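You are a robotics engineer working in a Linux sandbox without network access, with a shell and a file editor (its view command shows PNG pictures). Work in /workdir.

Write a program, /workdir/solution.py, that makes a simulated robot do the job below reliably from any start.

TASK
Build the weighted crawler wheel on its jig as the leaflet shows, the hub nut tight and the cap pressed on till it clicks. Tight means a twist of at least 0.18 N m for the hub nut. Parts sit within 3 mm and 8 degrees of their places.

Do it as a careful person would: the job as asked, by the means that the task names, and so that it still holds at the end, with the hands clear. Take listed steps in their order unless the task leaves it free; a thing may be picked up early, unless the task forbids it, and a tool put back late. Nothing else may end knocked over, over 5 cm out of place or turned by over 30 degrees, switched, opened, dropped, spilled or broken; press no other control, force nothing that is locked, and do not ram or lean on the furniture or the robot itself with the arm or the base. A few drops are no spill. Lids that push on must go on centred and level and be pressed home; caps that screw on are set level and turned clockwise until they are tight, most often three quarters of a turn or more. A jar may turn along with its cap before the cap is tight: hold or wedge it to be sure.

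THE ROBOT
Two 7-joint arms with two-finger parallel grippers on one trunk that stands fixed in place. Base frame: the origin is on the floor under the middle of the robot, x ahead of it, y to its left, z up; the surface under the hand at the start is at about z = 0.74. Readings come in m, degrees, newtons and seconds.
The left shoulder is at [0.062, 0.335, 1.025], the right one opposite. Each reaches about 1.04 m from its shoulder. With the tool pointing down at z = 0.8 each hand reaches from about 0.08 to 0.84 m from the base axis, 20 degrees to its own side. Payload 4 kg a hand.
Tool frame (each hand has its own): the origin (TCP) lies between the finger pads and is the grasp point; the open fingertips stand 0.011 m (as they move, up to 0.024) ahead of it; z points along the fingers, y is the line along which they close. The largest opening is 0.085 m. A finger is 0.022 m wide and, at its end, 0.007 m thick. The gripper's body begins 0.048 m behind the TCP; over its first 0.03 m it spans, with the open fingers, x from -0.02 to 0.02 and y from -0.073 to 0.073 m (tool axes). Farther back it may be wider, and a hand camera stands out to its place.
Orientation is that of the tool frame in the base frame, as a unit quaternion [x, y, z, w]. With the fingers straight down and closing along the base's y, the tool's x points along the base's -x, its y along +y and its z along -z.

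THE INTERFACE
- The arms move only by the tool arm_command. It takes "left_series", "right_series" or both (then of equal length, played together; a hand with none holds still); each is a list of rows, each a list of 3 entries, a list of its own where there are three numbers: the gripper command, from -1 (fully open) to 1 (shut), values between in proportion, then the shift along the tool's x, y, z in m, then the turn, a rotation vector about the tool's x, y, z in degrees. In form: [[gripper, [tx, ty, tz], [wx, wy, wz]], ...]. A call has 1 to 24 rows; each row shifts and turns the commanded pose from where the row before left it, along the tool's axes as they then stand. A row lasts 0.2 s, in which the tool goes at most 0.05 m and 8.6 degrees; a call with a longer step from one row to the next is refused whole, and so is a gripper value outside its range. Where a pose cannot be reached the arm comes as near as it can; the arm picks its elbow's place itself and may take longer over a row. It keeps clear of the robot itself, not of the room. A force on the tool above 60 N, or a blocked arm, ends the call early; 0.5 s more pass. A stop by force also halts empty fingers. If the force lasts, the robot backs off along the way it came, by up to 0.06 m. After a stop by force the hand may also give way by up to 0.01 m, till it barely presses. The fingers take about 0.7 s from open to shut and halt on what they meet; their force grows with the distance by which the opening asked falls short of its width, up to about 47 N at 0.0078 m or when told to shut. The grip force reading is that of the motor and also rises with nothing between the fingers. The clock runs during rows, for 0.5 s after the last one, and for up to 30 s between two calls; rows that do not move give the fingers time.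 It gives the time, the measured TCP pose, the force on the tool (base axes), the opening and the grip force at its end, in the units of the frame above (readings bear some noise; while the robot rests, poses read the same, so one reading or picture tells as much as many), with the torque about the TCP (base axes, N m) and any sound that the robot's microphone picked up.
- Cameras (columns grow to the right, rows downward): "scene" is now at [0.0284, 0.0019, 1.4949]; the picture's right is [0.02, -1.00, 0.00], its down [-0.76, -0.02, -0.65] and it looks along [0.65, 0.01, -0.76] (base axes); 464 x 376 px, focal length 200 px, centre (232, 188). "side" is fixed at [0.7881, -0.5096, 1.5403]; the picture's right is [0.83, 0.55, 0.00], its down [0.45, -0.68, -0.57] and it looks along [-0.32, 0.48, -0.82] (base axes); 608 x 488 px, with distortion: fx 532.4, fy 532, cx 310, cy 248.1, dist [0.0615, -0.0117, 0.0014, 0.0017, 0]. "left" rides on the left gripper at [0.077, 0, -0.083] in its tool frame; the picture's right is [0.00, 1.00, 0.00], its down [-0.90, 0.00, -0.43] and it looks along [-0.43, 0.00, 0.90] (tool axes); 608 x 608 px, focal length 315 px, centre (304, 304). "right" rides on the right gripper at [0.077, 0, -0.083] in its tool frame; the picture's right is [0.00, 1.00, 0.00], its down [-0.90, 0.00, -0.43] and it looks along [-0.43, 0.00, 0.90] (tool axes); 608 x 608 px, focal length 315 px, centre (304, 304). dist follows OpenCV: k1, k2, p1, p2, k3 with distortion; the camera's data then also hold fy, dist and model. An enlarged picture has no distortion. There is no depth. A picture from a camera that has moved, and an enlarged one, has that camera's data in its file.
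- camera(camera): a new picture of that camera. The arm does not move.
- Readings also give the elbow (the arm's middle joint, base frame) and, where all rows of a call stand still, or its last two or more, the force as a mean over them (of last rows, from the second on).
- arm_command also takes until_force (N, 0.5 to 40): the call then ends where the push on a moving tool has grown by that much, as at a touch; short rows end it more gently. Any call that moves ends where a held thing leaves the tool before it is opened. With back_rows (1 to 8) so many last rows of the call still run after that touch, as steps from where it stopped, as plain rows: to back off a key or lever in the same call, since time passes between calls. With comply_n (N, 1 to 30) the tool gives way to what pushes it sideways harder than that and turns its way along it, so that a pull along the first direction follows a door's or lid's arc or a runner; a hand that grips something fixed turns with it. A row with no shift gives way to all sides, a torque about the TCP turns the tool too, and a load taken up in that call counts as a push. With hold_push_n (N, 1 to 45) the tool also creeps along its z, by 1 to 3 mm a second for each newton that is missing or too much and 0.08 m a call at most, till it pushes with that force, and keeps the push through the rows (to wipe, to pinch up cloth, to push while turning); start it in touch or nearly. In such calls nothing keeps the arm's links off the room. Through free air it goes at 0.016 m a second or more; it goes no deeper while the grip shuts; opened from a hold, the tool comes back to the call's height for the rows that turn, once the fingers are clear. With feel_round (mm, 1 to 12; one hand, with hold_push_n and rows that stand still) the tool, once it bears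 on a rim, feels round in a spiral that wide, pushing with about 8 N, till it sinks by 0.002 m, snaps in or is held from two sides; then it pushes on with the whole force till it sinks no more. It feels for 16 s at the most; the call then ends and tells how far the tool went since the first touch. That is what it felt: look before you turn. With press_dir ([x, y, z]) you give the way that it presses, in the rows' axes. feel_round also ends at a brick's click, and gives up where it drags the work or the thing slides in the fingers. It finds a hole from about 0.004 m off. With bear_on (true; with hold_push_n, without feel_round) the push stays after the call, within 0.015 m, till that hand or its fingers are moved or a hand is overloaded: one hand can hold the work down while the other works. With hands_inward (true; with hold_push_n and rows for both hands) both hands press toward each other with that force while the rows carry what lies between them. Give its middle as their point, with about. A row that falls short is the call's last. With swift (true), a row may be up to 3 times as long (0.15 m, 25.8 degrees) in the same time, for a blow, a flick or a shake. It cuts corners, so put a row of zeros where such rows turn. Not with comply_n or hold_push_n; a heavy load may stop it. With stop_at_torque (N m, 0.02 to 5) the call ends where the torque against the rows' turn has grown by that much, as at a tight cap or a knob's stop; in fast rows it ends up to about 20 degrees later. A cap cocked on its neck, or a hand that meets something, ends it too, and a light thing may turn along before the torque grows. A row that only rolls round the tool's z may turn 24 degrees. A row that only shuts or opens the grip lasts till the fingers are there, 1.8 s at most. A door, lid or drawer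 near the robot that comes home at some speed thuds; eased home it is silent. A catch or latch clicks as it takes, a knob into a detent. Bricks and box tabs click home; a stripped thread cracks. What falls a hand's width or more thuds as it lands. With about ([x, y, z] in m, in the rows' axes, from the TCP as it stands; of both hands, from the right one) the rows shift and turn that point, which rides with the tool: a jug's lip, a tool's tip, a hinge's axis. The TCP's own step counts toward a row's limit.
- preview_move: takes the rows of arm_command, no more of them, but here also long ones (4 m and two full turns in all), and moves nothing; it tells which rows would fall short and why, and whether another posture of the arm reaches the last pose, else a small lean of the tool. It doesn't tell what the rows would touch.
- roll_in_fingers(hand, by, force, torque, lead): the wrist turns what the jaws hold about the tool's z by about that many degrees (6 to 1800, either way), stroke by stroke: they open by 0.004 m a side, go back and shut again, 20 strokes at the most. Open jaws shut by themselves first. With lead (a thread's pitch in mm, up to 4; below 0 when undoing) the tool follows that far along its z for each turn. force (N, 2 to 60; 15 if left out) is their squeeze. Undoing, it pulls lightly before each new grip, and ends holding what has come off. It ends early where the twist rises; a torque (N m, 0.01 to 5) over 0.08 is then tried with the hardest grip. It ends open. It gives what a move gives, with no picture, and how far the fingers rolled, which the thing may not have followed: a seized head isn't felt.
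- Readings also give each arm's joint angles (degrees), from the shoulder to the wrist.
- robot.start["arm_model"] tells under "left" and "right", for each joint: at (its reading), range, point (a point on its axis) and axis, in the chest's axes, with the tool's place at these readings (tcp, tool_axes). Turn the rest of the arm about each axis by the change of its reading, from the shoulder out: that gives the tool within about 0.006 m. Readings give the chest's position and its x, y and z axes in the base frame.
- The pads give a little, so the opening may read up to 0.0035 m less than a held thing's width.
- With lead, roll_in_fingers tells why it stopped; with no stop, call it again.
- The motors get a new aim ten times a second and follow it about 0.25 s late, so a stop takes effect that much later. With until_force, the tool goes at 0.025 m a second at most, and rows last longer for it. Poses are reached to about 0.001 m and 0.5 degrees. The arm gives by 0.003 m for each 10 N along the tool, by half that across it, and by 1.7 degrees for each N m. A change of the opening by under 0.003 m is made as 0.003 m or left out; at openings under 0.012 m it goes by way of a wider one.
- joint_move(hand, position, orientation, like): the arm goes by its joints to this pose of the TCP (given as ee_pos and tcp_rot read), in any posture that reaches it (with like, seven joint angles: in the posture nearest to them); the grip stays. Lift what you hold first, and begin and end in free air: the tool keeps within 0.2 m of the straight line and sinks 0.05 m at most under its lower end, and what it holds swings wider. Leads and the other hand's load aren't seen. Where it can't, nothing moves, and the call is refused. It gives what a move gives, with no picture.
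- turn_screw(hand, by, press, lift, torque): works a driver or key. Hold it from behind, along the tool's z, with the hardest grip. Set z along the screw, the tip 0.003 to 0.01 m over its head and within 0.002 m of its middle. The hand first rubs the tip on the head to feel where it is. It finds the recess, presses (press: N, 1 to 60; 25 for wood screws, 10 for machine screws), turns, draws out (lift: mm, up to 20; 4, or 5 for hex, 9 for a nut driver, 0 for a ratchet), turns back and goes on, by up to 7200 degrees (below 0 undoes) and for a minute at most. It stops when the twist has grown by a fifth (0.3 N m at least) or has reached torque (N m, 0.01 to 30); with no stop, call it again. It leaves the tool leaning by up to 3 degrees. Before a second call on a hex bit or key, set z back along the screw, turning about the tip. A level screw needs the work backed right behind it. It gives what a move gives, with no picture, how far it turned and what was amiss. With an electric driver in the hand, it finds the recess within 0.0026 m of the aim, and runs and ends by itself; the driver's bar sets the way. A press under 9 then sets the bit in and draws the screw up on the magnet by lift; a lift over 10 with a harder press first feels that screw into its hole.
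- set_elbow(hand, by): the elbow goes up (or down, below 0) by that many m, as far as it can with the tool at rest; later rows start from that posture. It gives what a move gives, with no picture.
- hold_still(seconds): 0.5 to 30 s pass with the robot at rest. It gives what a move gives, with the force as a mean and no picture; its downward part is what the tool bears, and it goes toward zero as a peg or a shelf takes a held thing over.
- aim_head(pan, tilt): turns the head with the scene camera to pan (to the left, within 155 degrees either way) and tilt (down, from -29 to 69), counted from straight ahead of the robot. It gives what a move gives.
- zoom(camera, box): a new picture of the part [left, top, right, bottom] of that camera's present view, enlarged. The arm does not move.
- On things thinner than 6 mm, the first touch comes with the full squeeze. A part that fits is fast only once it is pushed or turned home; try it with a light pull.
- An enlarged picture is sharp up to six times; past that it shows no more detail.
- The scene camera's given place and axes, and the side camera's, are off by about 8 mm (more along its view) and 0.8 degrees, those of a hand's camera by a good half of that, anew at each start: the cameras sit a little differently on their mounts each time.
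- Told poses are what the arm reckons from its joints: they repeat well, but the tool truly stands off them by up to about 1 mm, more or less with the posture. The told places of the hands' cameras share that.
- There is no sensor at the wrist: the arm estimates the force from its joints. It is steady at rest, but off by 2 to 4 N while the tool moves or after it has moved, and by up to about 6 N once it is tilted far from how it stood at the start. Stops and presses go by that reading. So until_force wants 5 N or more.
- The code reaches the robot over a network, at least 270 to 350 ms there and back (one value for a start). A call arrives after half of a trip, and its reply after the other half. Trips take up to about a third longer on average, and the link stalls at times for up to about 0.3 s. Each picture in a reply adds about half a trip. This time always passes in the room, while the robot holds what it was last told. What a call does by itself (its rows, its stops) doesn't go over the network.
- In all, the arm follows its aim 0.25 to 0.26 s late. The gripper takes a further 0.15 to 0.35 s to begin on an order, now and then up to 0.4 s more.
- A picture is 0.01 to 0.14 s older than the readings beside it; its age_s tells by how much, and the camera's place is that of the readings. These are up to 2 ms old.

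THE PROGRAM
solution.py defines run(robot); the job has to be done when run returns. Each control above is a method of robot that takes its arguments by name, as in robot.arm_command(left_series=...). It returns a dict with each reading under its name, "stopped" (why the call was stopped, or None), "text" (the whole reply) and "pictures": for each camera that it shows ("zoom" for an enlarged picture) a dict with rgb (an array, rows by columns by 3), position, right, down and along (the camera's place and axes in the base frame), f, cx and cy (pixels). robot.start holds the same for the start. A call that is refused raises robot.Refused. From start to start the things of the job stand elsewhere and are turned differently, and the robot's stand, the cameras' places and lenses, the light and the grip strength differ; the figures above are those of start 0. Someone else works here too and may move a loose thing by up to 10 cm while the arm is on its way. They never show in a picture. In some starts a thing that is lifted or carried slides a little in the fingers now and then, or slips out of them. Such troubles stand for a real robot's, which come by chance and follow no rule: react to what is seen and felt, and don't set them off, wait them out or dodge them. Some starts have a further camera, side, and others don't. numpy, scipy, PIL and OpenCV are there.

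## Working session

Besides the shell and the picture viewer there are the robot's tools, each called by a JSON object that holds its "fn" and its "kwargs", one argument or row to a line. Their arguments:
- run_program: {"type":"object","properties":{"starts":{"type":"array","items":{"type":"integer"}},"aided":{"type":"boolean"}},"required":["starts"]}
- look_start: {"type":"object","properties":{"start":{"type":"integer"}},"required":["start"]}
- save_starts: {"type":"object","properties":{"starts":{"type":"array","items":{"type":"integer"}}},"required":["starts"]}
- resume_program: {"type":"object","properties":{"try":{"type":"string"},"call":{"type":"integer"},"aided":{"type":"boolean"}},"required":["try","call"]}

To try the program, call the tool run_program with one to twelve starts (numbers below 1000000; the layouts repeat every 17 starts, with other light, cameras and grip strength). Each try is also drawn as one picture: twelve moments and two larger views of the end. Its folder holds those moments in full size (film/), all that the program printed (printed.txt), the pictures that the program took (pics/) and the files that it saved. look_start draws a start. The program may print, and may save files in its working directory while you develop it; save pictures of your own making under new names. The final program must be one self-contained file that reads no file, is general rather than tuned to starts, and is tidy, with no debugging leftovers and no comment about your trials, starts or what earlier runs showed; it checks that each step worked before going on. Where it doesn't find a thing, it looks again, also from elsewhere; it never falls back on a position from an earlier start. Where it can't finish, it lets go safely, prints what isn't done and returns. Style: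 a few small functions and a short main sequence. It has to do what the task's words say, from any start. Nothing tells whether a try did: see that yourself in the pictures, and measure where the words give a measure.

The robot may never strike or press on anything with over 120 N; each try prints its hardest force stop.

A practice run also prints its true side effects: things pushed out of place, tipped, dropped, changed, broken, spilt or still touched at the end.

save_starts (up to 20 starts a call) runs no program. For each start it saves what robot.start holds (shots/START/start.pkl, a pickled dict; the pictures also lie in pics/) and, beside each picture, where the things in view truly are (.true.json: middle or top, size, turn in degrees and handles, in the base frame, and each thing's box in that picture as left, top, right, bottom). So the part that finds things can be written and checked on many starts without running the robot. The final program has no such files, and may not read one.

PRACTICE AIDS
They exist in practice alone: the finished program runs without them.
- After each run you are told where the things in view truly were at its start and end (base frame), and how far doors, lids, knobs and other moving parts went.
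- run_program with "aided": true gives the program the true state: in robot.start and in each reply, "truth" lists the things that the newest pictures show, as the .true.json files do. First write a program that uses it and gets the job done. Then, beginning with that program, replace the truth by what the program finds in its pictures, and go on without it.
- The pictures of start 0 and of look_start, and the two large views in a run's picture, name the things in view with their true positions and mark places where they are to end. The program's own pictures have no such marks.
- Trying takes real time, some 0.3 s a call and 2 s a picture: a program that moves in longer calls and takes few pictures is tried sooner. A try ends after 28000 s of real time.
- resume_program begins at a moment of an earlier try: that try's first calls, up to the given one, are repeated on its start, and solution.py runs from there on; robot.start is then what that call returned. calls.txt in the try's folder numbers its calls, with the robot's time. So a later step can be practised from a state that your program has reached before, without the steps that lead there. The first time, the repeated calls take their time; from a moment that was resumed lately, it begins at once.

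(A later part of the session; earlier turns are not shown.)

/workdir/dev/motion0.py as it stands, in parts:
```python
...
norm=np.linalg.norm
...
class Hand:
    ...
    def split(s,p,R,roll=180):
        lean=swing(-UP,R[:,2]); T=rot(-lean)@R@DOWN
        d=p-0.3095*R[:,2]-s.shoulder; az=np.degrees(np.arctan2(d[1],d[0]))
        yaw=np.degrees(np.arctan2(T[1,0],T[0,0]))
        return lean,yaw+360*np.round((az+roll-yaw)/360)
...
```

View /tmp/m.png

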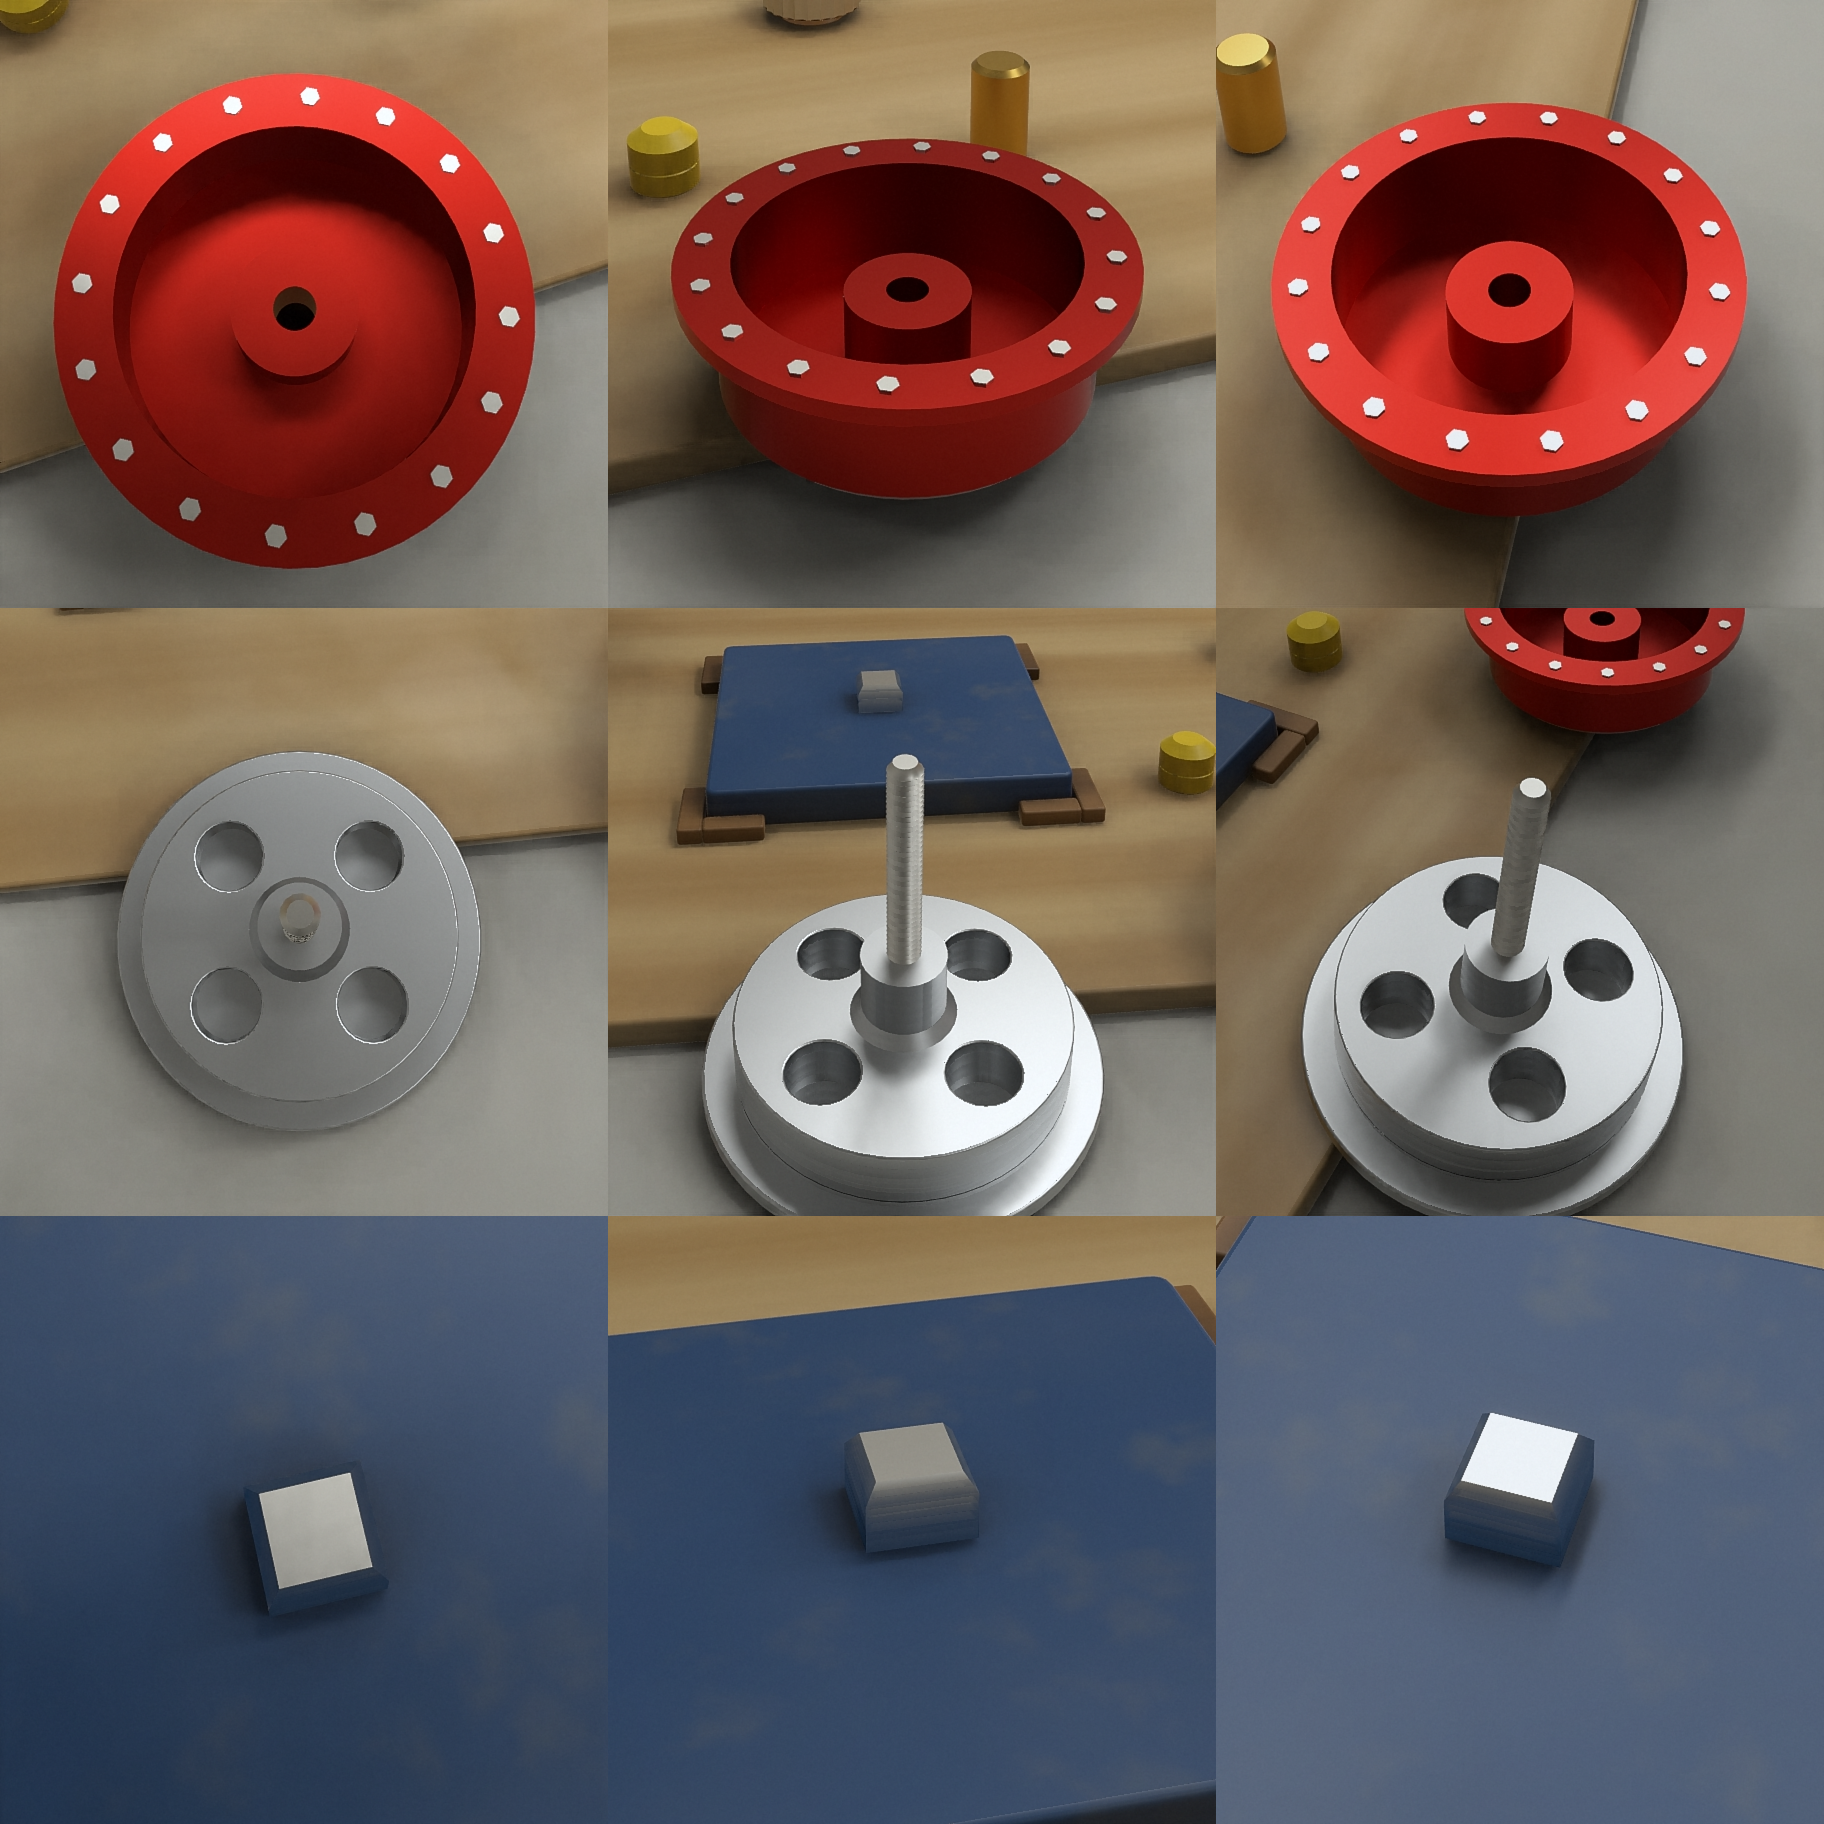

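View /tmp/m2.png

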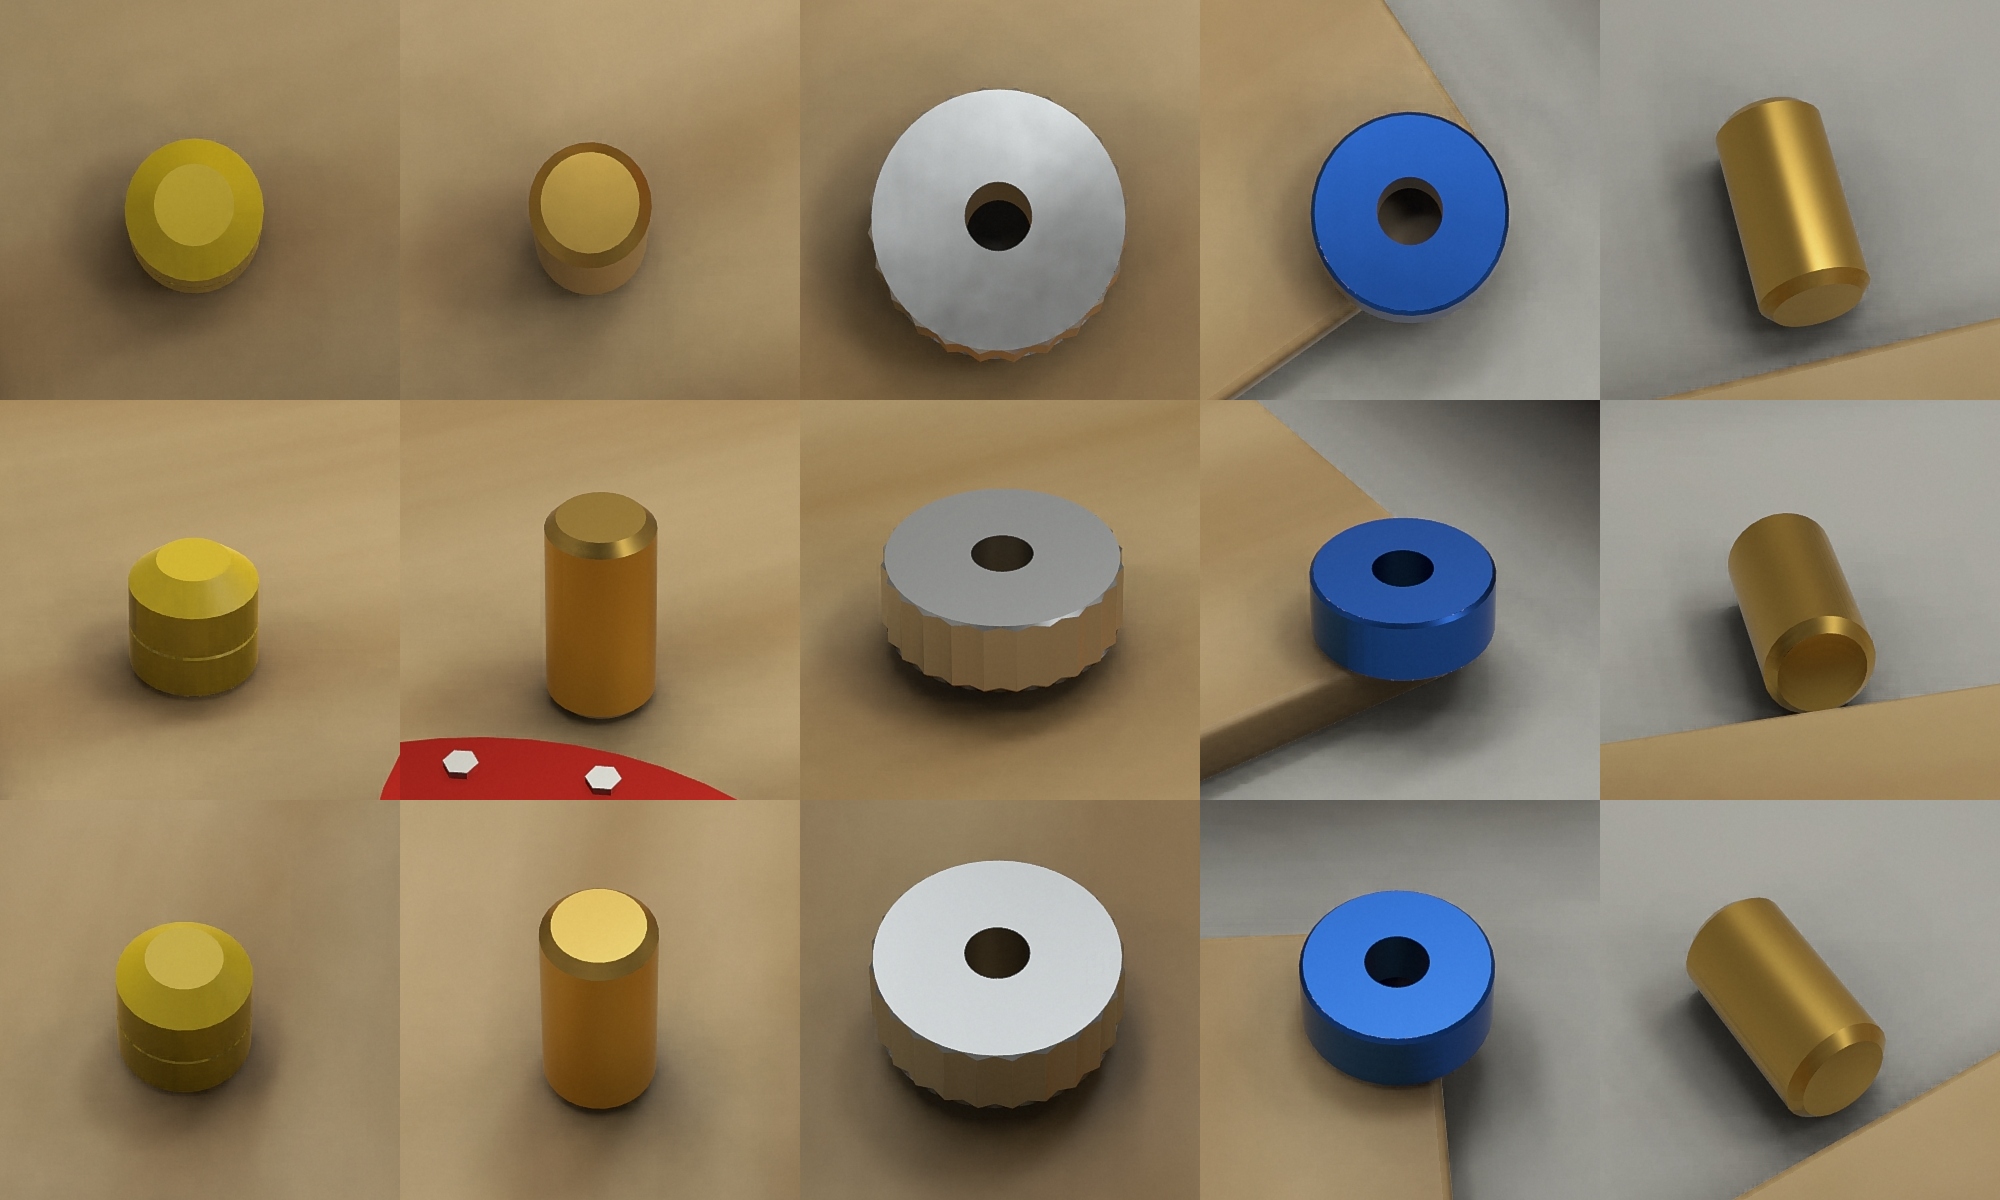

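```bash
mkdir -p /workdir/src; cd /workdir; cat > src/a_geom.py <<'E'
import itertools

import cv2
import numpy as np
from numpy.linalg import inv, norm
from scipy.spatial.transform import Rotation

# ---------------------------------------------------------------- poses (4 x 4 matrices; mm and degrees)

UP = np.array([0., 0., 1.])


def shift(x=0., y=0., z=0.):
    T = np.eye(4)
    T[:3, 3] = x, y, z
    return T


def turn(x=0., y=0., z=0.):
    T = np.eye(4)
    T[:3, :3] = Rotation.from_rotvec([x, y, z], degrees=True).as_matrix()
    return T


def apply(T, points):
    return np.asarray(points, float) @ T[:3, :3].T + T[:3, 3]


def placed(T, position):
    """T's orientation at another position."""
    return shift(*(position - T[:3, 3])) @ T


def rotvec(T):
    return Rotation.from_matrix(T[:3, :3]).as_rotvec(degrees=True)


def unit(v):
    return v / np.maximum(norm(v, axis=-1, keepdims=True), 1e-12)


def swing(a, b):
    """Rotation vector of the shortest turn from direction a to direction b."""
    axis = np.cross(a, b)
    return unit(axis) * np.degrees(np.arctan2(norm(axis), a @ b))


def tilt_of(T):
    return np.degrees(np.arccos(np.clip(T[2, 2], -1, 1)))


def heading(v):
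    return np.degrees(np.arctan2(v[1], v[0]))


def wrap(angle, period=360):
    return (angle + period / 2) % period - period / 2


DOWN = turn(y=180)
MOUNT = shift(77, 0, -83) @ turn(y=-25.47) @ turn(z=90)
E
cat > dev/fit0.py <<'E'
import sys,pickle
sys.path.insert(0,'/workdir/src')
from a_geom import *
from PIL import Image
np.set_printoptions(precision=2,suppress=True,linewidth=170)
def toolpose(pic):
    T=np.eye(4); u,_,v=np.linalg.svd(np.c_[pic['right'],pic['down'],pic['along']]); T[:3,:3]=u@v; T[:3,3]=np.array(pic['position'])*1e3
    return T@inv(MOUNT)
class View:
    def __init__(s,pic,mount):
        s.rgb=pic['rgb']; s.tool=toolpose(pic); s.cam=s.tool@mount; s.f=pic['f']; s.c=np.array([pic['cx'],pic['cy']])-0.5
        s.img=cv2.GaussianBlur(s.rgb.astype('f4'),(0,0),0.9)
    def project(s,X):
        d=apply(inv(s.cam),X); return d[...,:2]/d[...,2:]*s.f+s.c
    def rays(s,uv):
        return np.concatenate([(uv-s.c)/s.f,np.ones(uv.shape[:-1]+(1,))],-1)@s.cam[:3,:3].T
    def sample(s,uv):
        return cv2.remap(s.img,uv[...,0].astype('f4'),uv[...,1].astype('f4'),cv2.INTER_CUBIC,borderMode=cv2.BORDER_REPLICATE)
def circle(r,z,x=0,y=0,n=None):
    n=n or int(np.clip(r*5,24,90)); a=np.arange(n)*2*np.pi/n
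    return np.c_[x+r*np.cos(a),y+r*np.sin(a),np.full(n,z)],np.c_[-np.sin(a),np.cos(a),0*a]
def visible(profile,P,eye):
    m=np.zeros((800,700),'u1'); cv2.fillPoly(m,[np.round((np.array(profile)*10+[0,50])).astype('i4')],1)
    m=cv2.erode(m,np.ones((3,3)))
    Q=P[:,None]+unit(eye-P)[:,None]*np.geomspace(0.3,100,60)[None,:,None]
    return ~m[np.clip((Q[...,2]*10+50.5).astype(int),0,799),np.clip((np.hypot(Q[...,0],Q[...,1])*10+.5).astype(int),0,699)].any(1)
def find(view,X,D,reach):
    uv=view.project(X); t=unit(view.project(X+0.1*D)-uv); n=t[:,::-1]*[1,-1]
    px=view.f/apply(inv(view.cam),X)[:,2].mean(); K=int(max(2,reach*px*1.5))+2
    k=np.arange(-K,K+1); prof=sum(view.sample(uv[:,None]+k[None,:,None]*n[:,None]+a*t[:,None]) for a in(-2,0,2))/3
    g=norm(prof[:,2:]-prof[:,:-2],axis=2)/2
    pk=(g[:,1:-1]>=g[:,2:])&(g[:,1:-1]>g[:,:-2]); kk=k[2:-2]
    sc=pk*g[:,1:-1]/(g[:,1:-1]+6)*np.exp(-0.5*(kk/(reach*px))**2); j=sc.argmax(1); i=np.arange(len(j))
    a,b,c=g[i,j],g[i,j+1],g[i,j+2]; off=kk[j]+np.clip(0.5*(a-c)/np.minimum(a-2*b+c,-1e-6),-.5,.5)
    e=uv+off[:,None]*n; m=unit(np.cross(view.rays(e),view.rays(e+t)))
    w=(sc.max(1)>0)*np.clip((b-2)/5,0,1)*((uv>3)&(uv<604)).all(1)
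    return m,w,e
def measure(views,T,profile,circles,free=True,yaw=False,fixz=0,name=''):
    C=np.array([list(c)+[0,0][:4-len(c)] for c in circles],float)
    for it,reach in enumerate([1.2]*4+[0.7]*4+[0.4]*4+[0.25]*4):
        A=[];B=[];dots=[]
        for vi,v in enumerate(views):
            eye=apply(inv(T),v.cam[:3,3]); dd=[]
            for ci,c in enumerate(C):
                P,D=circle(*c); P0,_=circle(*circles[ci]); ok=visible(profile,P0,eye)
                if ok.sum()<3: continue
                P,D=P[ok],D[ok]; X=apply(T,P); m,w,e=find(v,X,D@T[:3,:3].T,reach)
                r=((X-v.cam[:3,3])*m).sum(1); w=w/(1+(r/(reach*0.4))**2)
                J=np.zeros((len(P),6+4*len(C)+3*len(views))); J[:,:3]=m; J[:,3:6]=np.cross(X-T[:3,3],m)*np.pi/180
                ml=m@T[:3,:3]; rad=unit((P-[c[2],c[3],0])*[1,1,0])
                J[:,6+4*ci]=(ml*rad).sum(1); J[:,7+4*ci]=ml[:,2]
                if c[2] or c[3]: J[:,8+4*ci:10+4*ci]=ml[:,:2]
                J[:,6+4*len(C)+3*vi:][:,:3]=-m
                A.append(J*np.sqrt(w)[:,None]);B.append(-r*np.sqrt(w)); dd.append((v.project(X),w))
            dots.append(dd)
        A=np.vstack(A);B=np.concatenate(B); reg=np.r_[[0.01]*6,[0.3 if free and it>=4 else 1e3]*(4*len(C)),[3]*(3*len(views))]
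        if not yaw: reg[5]=1
        reg[7+4*fixz]=1e3
        x=np.linalg.solve(A.T@A+np.diag(reg**2),A.T@B)
        T=placed(turn(*x[3:6])@T,T[:3,3]+x[:3]); C+=x[6:6+4*len(C)].reshape(-1,4)
        for vi,v in enumerate(views): v.cam=shift(*x[6+4*len(C)+3*vi:][:3])@v.cam
    print(name,'pos',T[:3,3],'tilt',round(tilt_of(T),2),'yaw',round(heading(T[:3,0]),1),'rms',np.sqrt((B**2).mean()).round(3))
    for c0,c in zip(circles,C): print('    ',c0,c[:2] if len(c0)==2 else (c,np.hypot(*c[2:]).round(2)))
    ims=[]
    for v,dd in zip(views,dots):
        im=v.rgb.copy()
        for uv,w in dd:
            for p,ww in zip(uv,w): cv2.circle(im,tuple(np.round(p*16).astype(int)),20,(0,255,0) if ww>0.4 else (255,0,255),-1,cv2.LINE_AA,4)
        ims.append(im[::-1,::-1])
    return np.hstack(ims),T
if __name__=='__main__':
    L=pickle.load(open('runs/005_start0/log.pkl','rb'))
    mount=MOUNT@shift(-2.498,2.554,-0.68)@turn(.077,.401,.14)
    V=lambda t:[View(e['pic'],mount) for e in L if e['tag']==t]
    out=[]
    def do(tag,T,profile,circles,**k): out.append(measure(V(tag),T,profile,circles,name=tag,**k)[0])
    do('brass weight',shift(570.5,-190,746),[(0,0),(4.8,0),(6,1.2),(6,20.8),(4.8,22),(0,22)],[(4.8,22),(6,20.8),(6,1.2)])
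    do('hub cap',shift(581.5,-122,746),[(0,0),(7,0),(7,9),(4,12),(0,12)],[(4,12),(7,9),(7,0),(7,4)])
    do('hub nut',shift(657.5,-171,746),[(3.3,2),(12.5,2),(12.5,11),(3.3,11)],[(12.5,11),(3.3,11),(12.5,2)])
    do('hub washer',shift(507.5,-284,746),[(3.3,0),(9.8,0),(9.8,6.5),(9.3,7),(3.3,7)],[(9.3,7),(9.8,6.5),(3.3,7),(9.8,0.5)])
    Image.fromarray(np.hstack([np.vstack([t[104:504,104:504] for t in np.split(o,3,axis=1)]) for o in out])).save('/tmp/m2.png'); out=[]
    do('outer rim',shift(510.5,-151,746),[(3.4,0),(29.5,0),(29.5,19),(36,19),(36,22),(27,22),(27,3),(10,3),(10,17),(3.4,17)],[(36,22),(36,19),(27,22),(10,17),(3.4,17),(29.5,0),(10,3),(27,3)])
    do('green lock ring',shift(521.5,146,746),[(26,0),(29.5,0),(29.5,14),(26,14)],[(29.5,14),(26,14),(29.5,0),(26,0)])
    do('crawler tyre',shift(665.5,110,746),[(30,0),(47,0),(51,5),(51,39),(47,44),(30,44)],[(30,44),(47,44),(30,0)])
    Image.fromarray(np.vstack(out)).resize((1500,1500),Image.LANCZOS).save('/tmp/m.png'); out=[]
    T=shift(485.5,-41,778)@turn(y=-7)@turn(z=40)@shift(z=-33.5)
    do('inner rim',T,[(0,0),(36,0),(36,3),(29.5,3),(29.5,14),(9,14),(7,16),(7,26),(3,26),(3,66),(2,67),(0,67)],[(2,67),(3,66),(36,3),(36,0),(29.5,14),(29.5,3),(9,14),(7,16),(7,26),(3,26),(6.4,14,18.5,0),(6.4,14,-18.5,0),(6.4,14,0,18.5),(6.4,14,0,-18.5)],yaw=True)
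    Image.fromarray(np.vstack(out)).save('/tmp/m3.png')
E
python3 dev/fit0.py
```

```text
Traceback (most recent call last):
  File "/workdir/dev/fit0.py", line 77, in <module>
    do('brass weight',shift(570.5,-190,746),[(0,0),(4.8,0),(6,1.2),(6,20.8),(4.8,22),(0,22)],[(4.8,22),(6,20.8),(6,1.2)])
    ~~^^^^^^^^^^^^^^^^^^^^^^^^^^^^^^^^^^^^^^^^^^^^^^^^^^^^^^^^^^^^^^^^^^^^^^^^^^^^^^^^^^^^^^^^^^^^^^^^^^^^^^^^^^^^^^^^^^^
  File "/workdir/dev/fit0.py", line 76, in do
    def do(tag,T,profile,circles,**k): out.append(measure(V(tag),T,profile,circles,name=tag,**k)[0])
                                                  ~~~~~~~^^^^^^^^^^^^^^^^^^^^^^^^^^^^^^^^^^^^^^^
  File "/workdir/dev/fit0.py", line 47, in measure
    P,D=P[ok],D[ok]; X=apply(T,P); m,w,e=find(v,X,D@T[:3,:3].T,reach)
        ~^^^^
IndexError: boolean index did not match indexed array along axis 0; size of axis is 29 but size of corresponding boolean axis is 30
```

View /tmp/m.png

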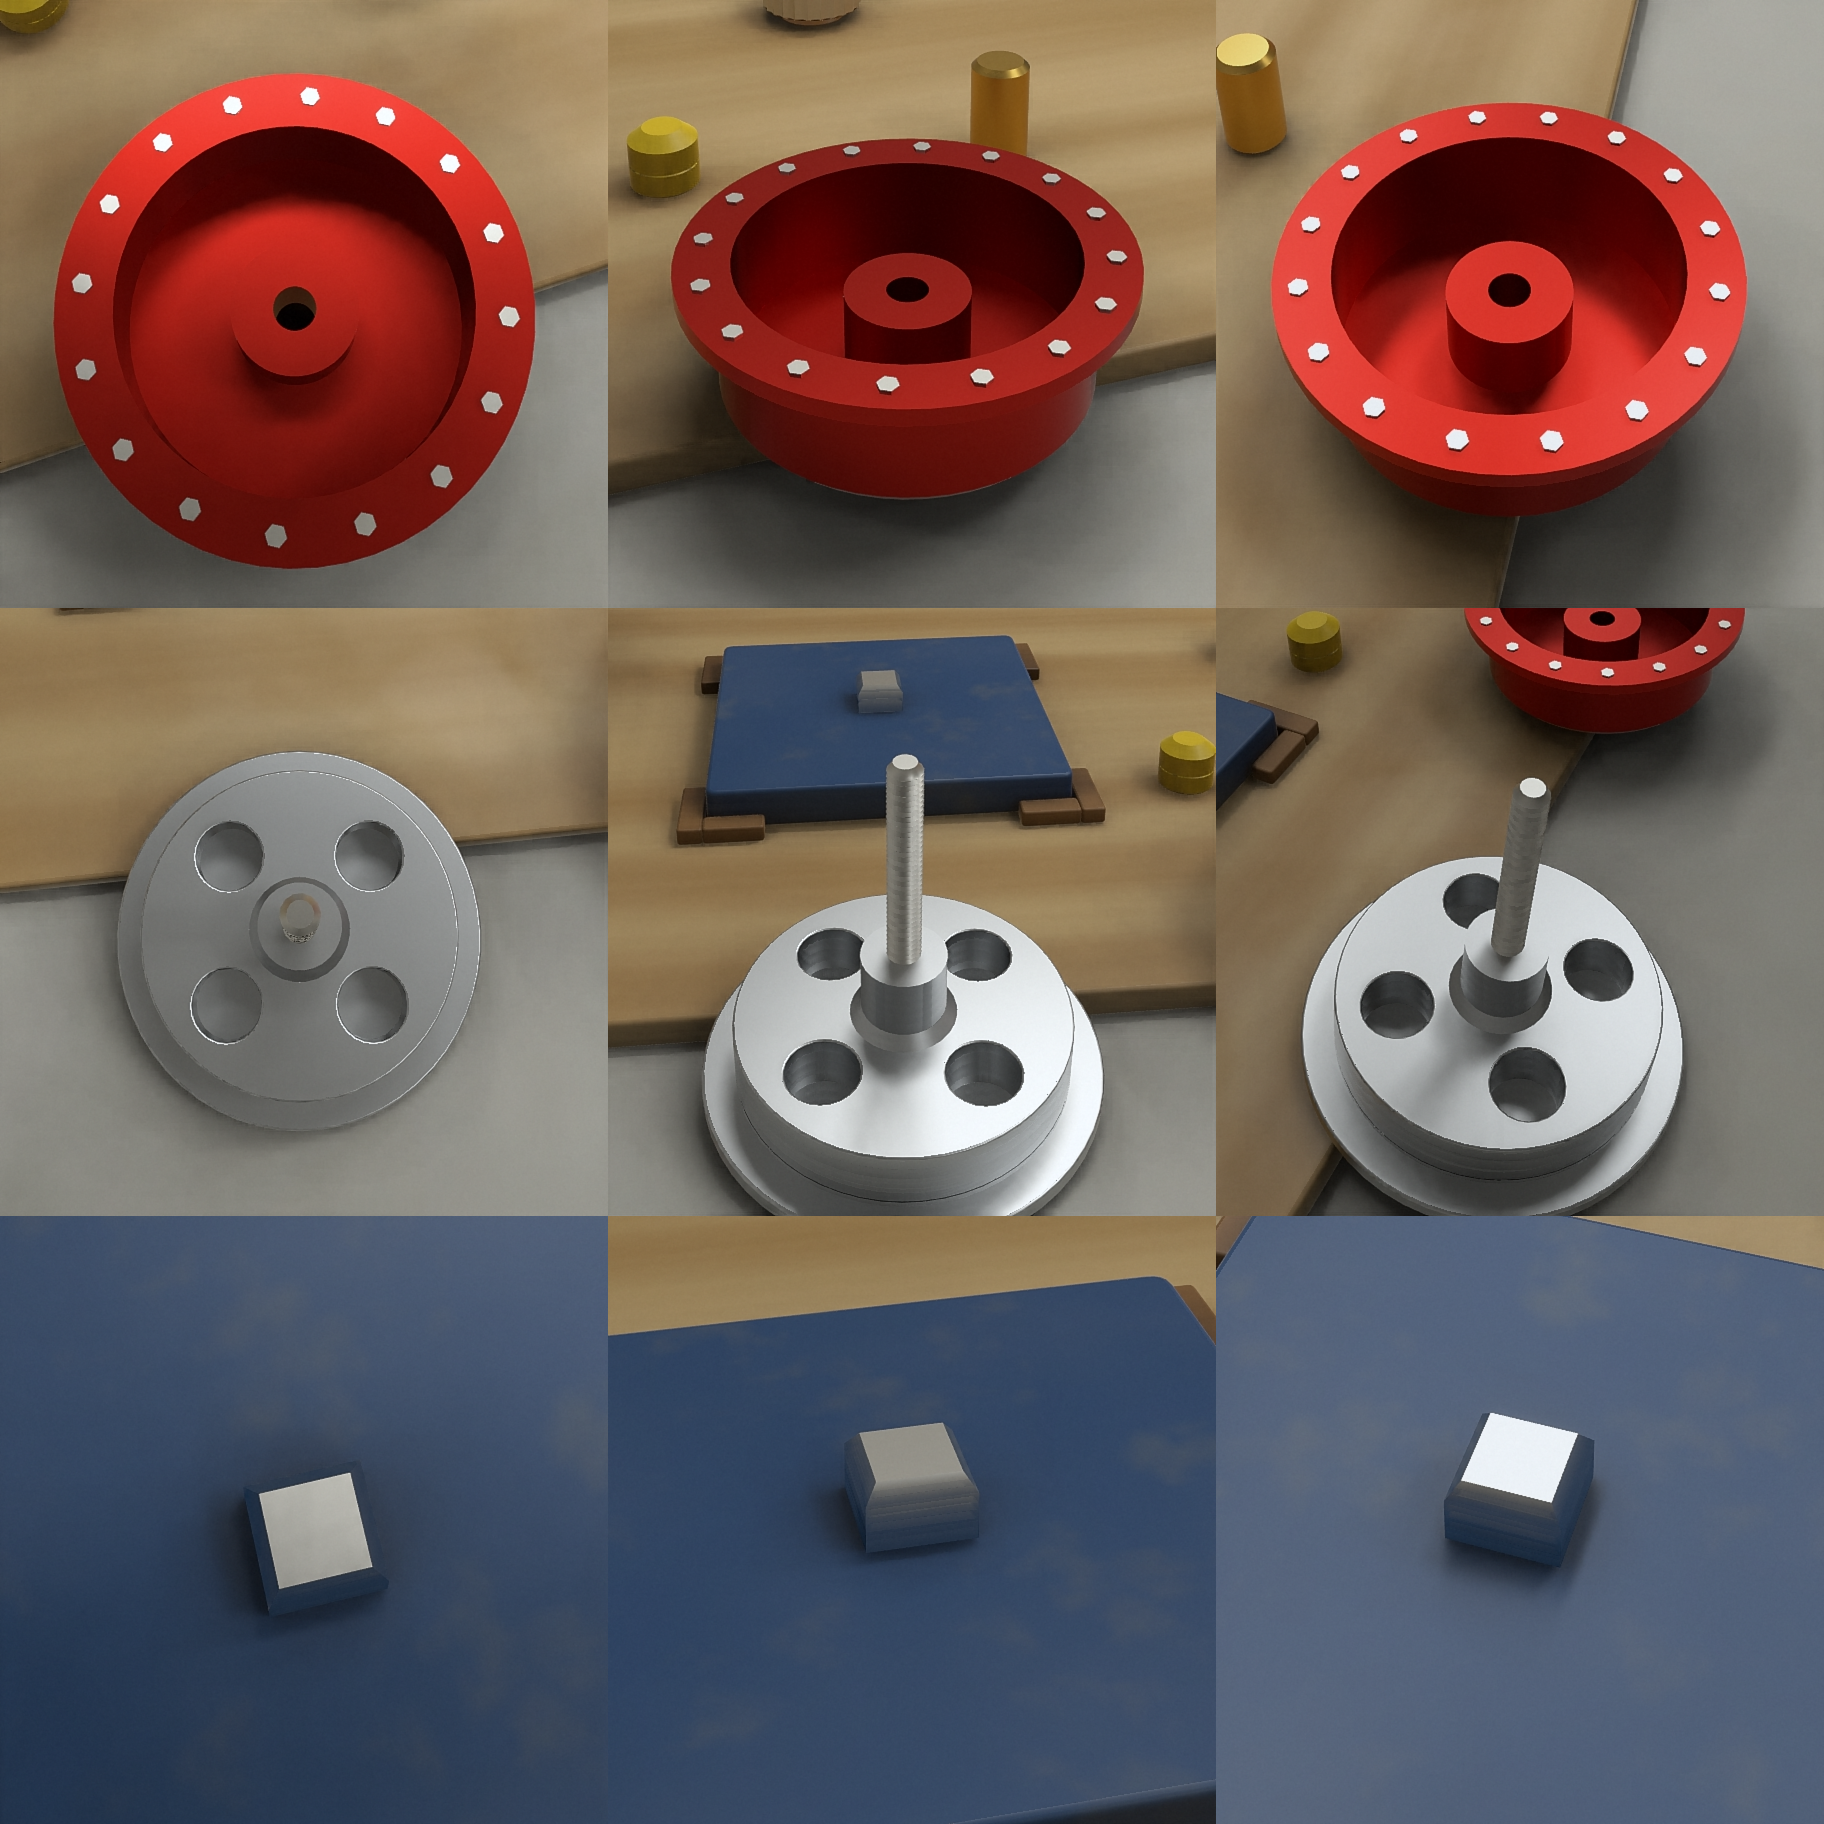

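View /tmp/m3.png

```text
The path /tmp/m3.png does not exist. Please provide a valid path.
```

```bash
cd /workdir; sed -i 's/P,D=circle(\*c); P0,_=circle(\*circles\[ci\]);/P0,_=circle(*circles[ci]); P,D=circle(*c,n=len(P0));/' dev/fit0.py; python3 dev/fit0.py && python3 -c "
from PIL import Image
a=Image.open('/tmp/m.png').crop((0,500,1500,1500)); b=Image.open('/tmp/m3.png').resize((1500,500))
W=Image.new('RGB',(1500,1500)); W.paste(a,(0,0)); W.paste(b,(0,1000)); W.save('/tmp/m.png')"
```

```text
brass weight pos [ 570.58 -189.98  746.1 ] tilt 0.13 yaw -0.0 rms 0.023
     (4.8, 22) [ 4.79 22.  ]
     (6, 20.8) [ 5.99 20.76]
     (6, 1.2) [5.94 1.11]
hub cap pos [ 581.53 -121.92  746.81] tilt 0.22 yaw -0.0 rms 0.03
     (4, 12) [ 3.98 12.  ]
     (7, 9) [6.97 9.47]
     (7, 0) [ 6.93 -0.15]
     (7, 4) [7.01 4.29]
hub nut pos [ 657.73 -171.17  745.99] tilt 0.08 yaw -0.0 rms 0.034
     (12.5, 11) [12.58 11.  ]
     (3.3, 11) [ 3.32 11.01]
     (12.5, 2) [12.63  3.16]
hub washer pos [ 507.17 -283.86  746.7 ] tilt 0.08 yaw -0.0 rms 0.022
     (9.3, 7) [9.54 7.  ]
     (9.8, 6.5) [9.92 6.57]
     (3.3, 7) [3.29 7.01]
     (9.8, 0.5) [9.87 0.28]
outer rim pos [ 510.86 -151.09  745.52] tilt 0.07 yaw -0.0 rms 0.021
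     (36, 22) [35.99 22.  ]
     (36, 19) [35.94 19.19]
     (27, 22) [27.13 22.01]
     (10, 17) [10.04 15.04]
     (3.4, 17) [ 3.3  15.03]
     (29.5, 0) [29.84  2.07]
     (10, 3) [10.    3.02]
     (27, 3) [27.16  3.05]
green lock ring pos [522.78 146.17 744.95] tilt 0.1 yaw -0.0 rms 0.037
     (29.5, 14) [29.24 14.  ]
     (26, 14) [26.05 13.96]
     (29.5, 0) [29.64  0.28]
     (26, 0) [26.03  0.62]
crawler tyre pos [664.94 110.03 745.63] tilt 0.08 yaw 0.0 rms 0.024
     (30, 44) [30.31 44.  ]
     (47, 44) [46.99 44.43]
     (30, 0) [30.37  3.05]
inner rim pos [489.35 -40.3  744.56] tilt 6.91 yaw 39.9 rms 0.047
     (2, 67) [ 1.98 67.  ]
     (3, 66) [ 2.98 65.55]
     (36, 3) [35.49  3.03]
     (36, 0) [35.48 -0.79]
     (29.5, 14) [29.53 13.99]
     (29.5, 3) [30.01  3.99]
     (9, 14) [ 9.41 14.  ]
     (7, 16) [ 7.45 16.02]
     (7, 26) [ 7.47 27.02]
     (3, 26) [ 2.95 25.98]
     (6.4, 14, 18.5, 0) (array([ 6.54, 13.82, 18.93, -0.1 ]), np.float64(18.93))
     (6.4, 14, -18.5, 0) (array([  6.56,  13.82, -18.95,  -0.05]), np.float64(18.95))
     (6.4, 14, 0, 18.5) (array([ 6.55, 13.79,  0.04, 18.87]), np.float64(18.87))
     (6.4, 14, 0, -18.5) (array([  6.53,  13.84,  -0.03, -19.03]), np.float64(19.03))
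```

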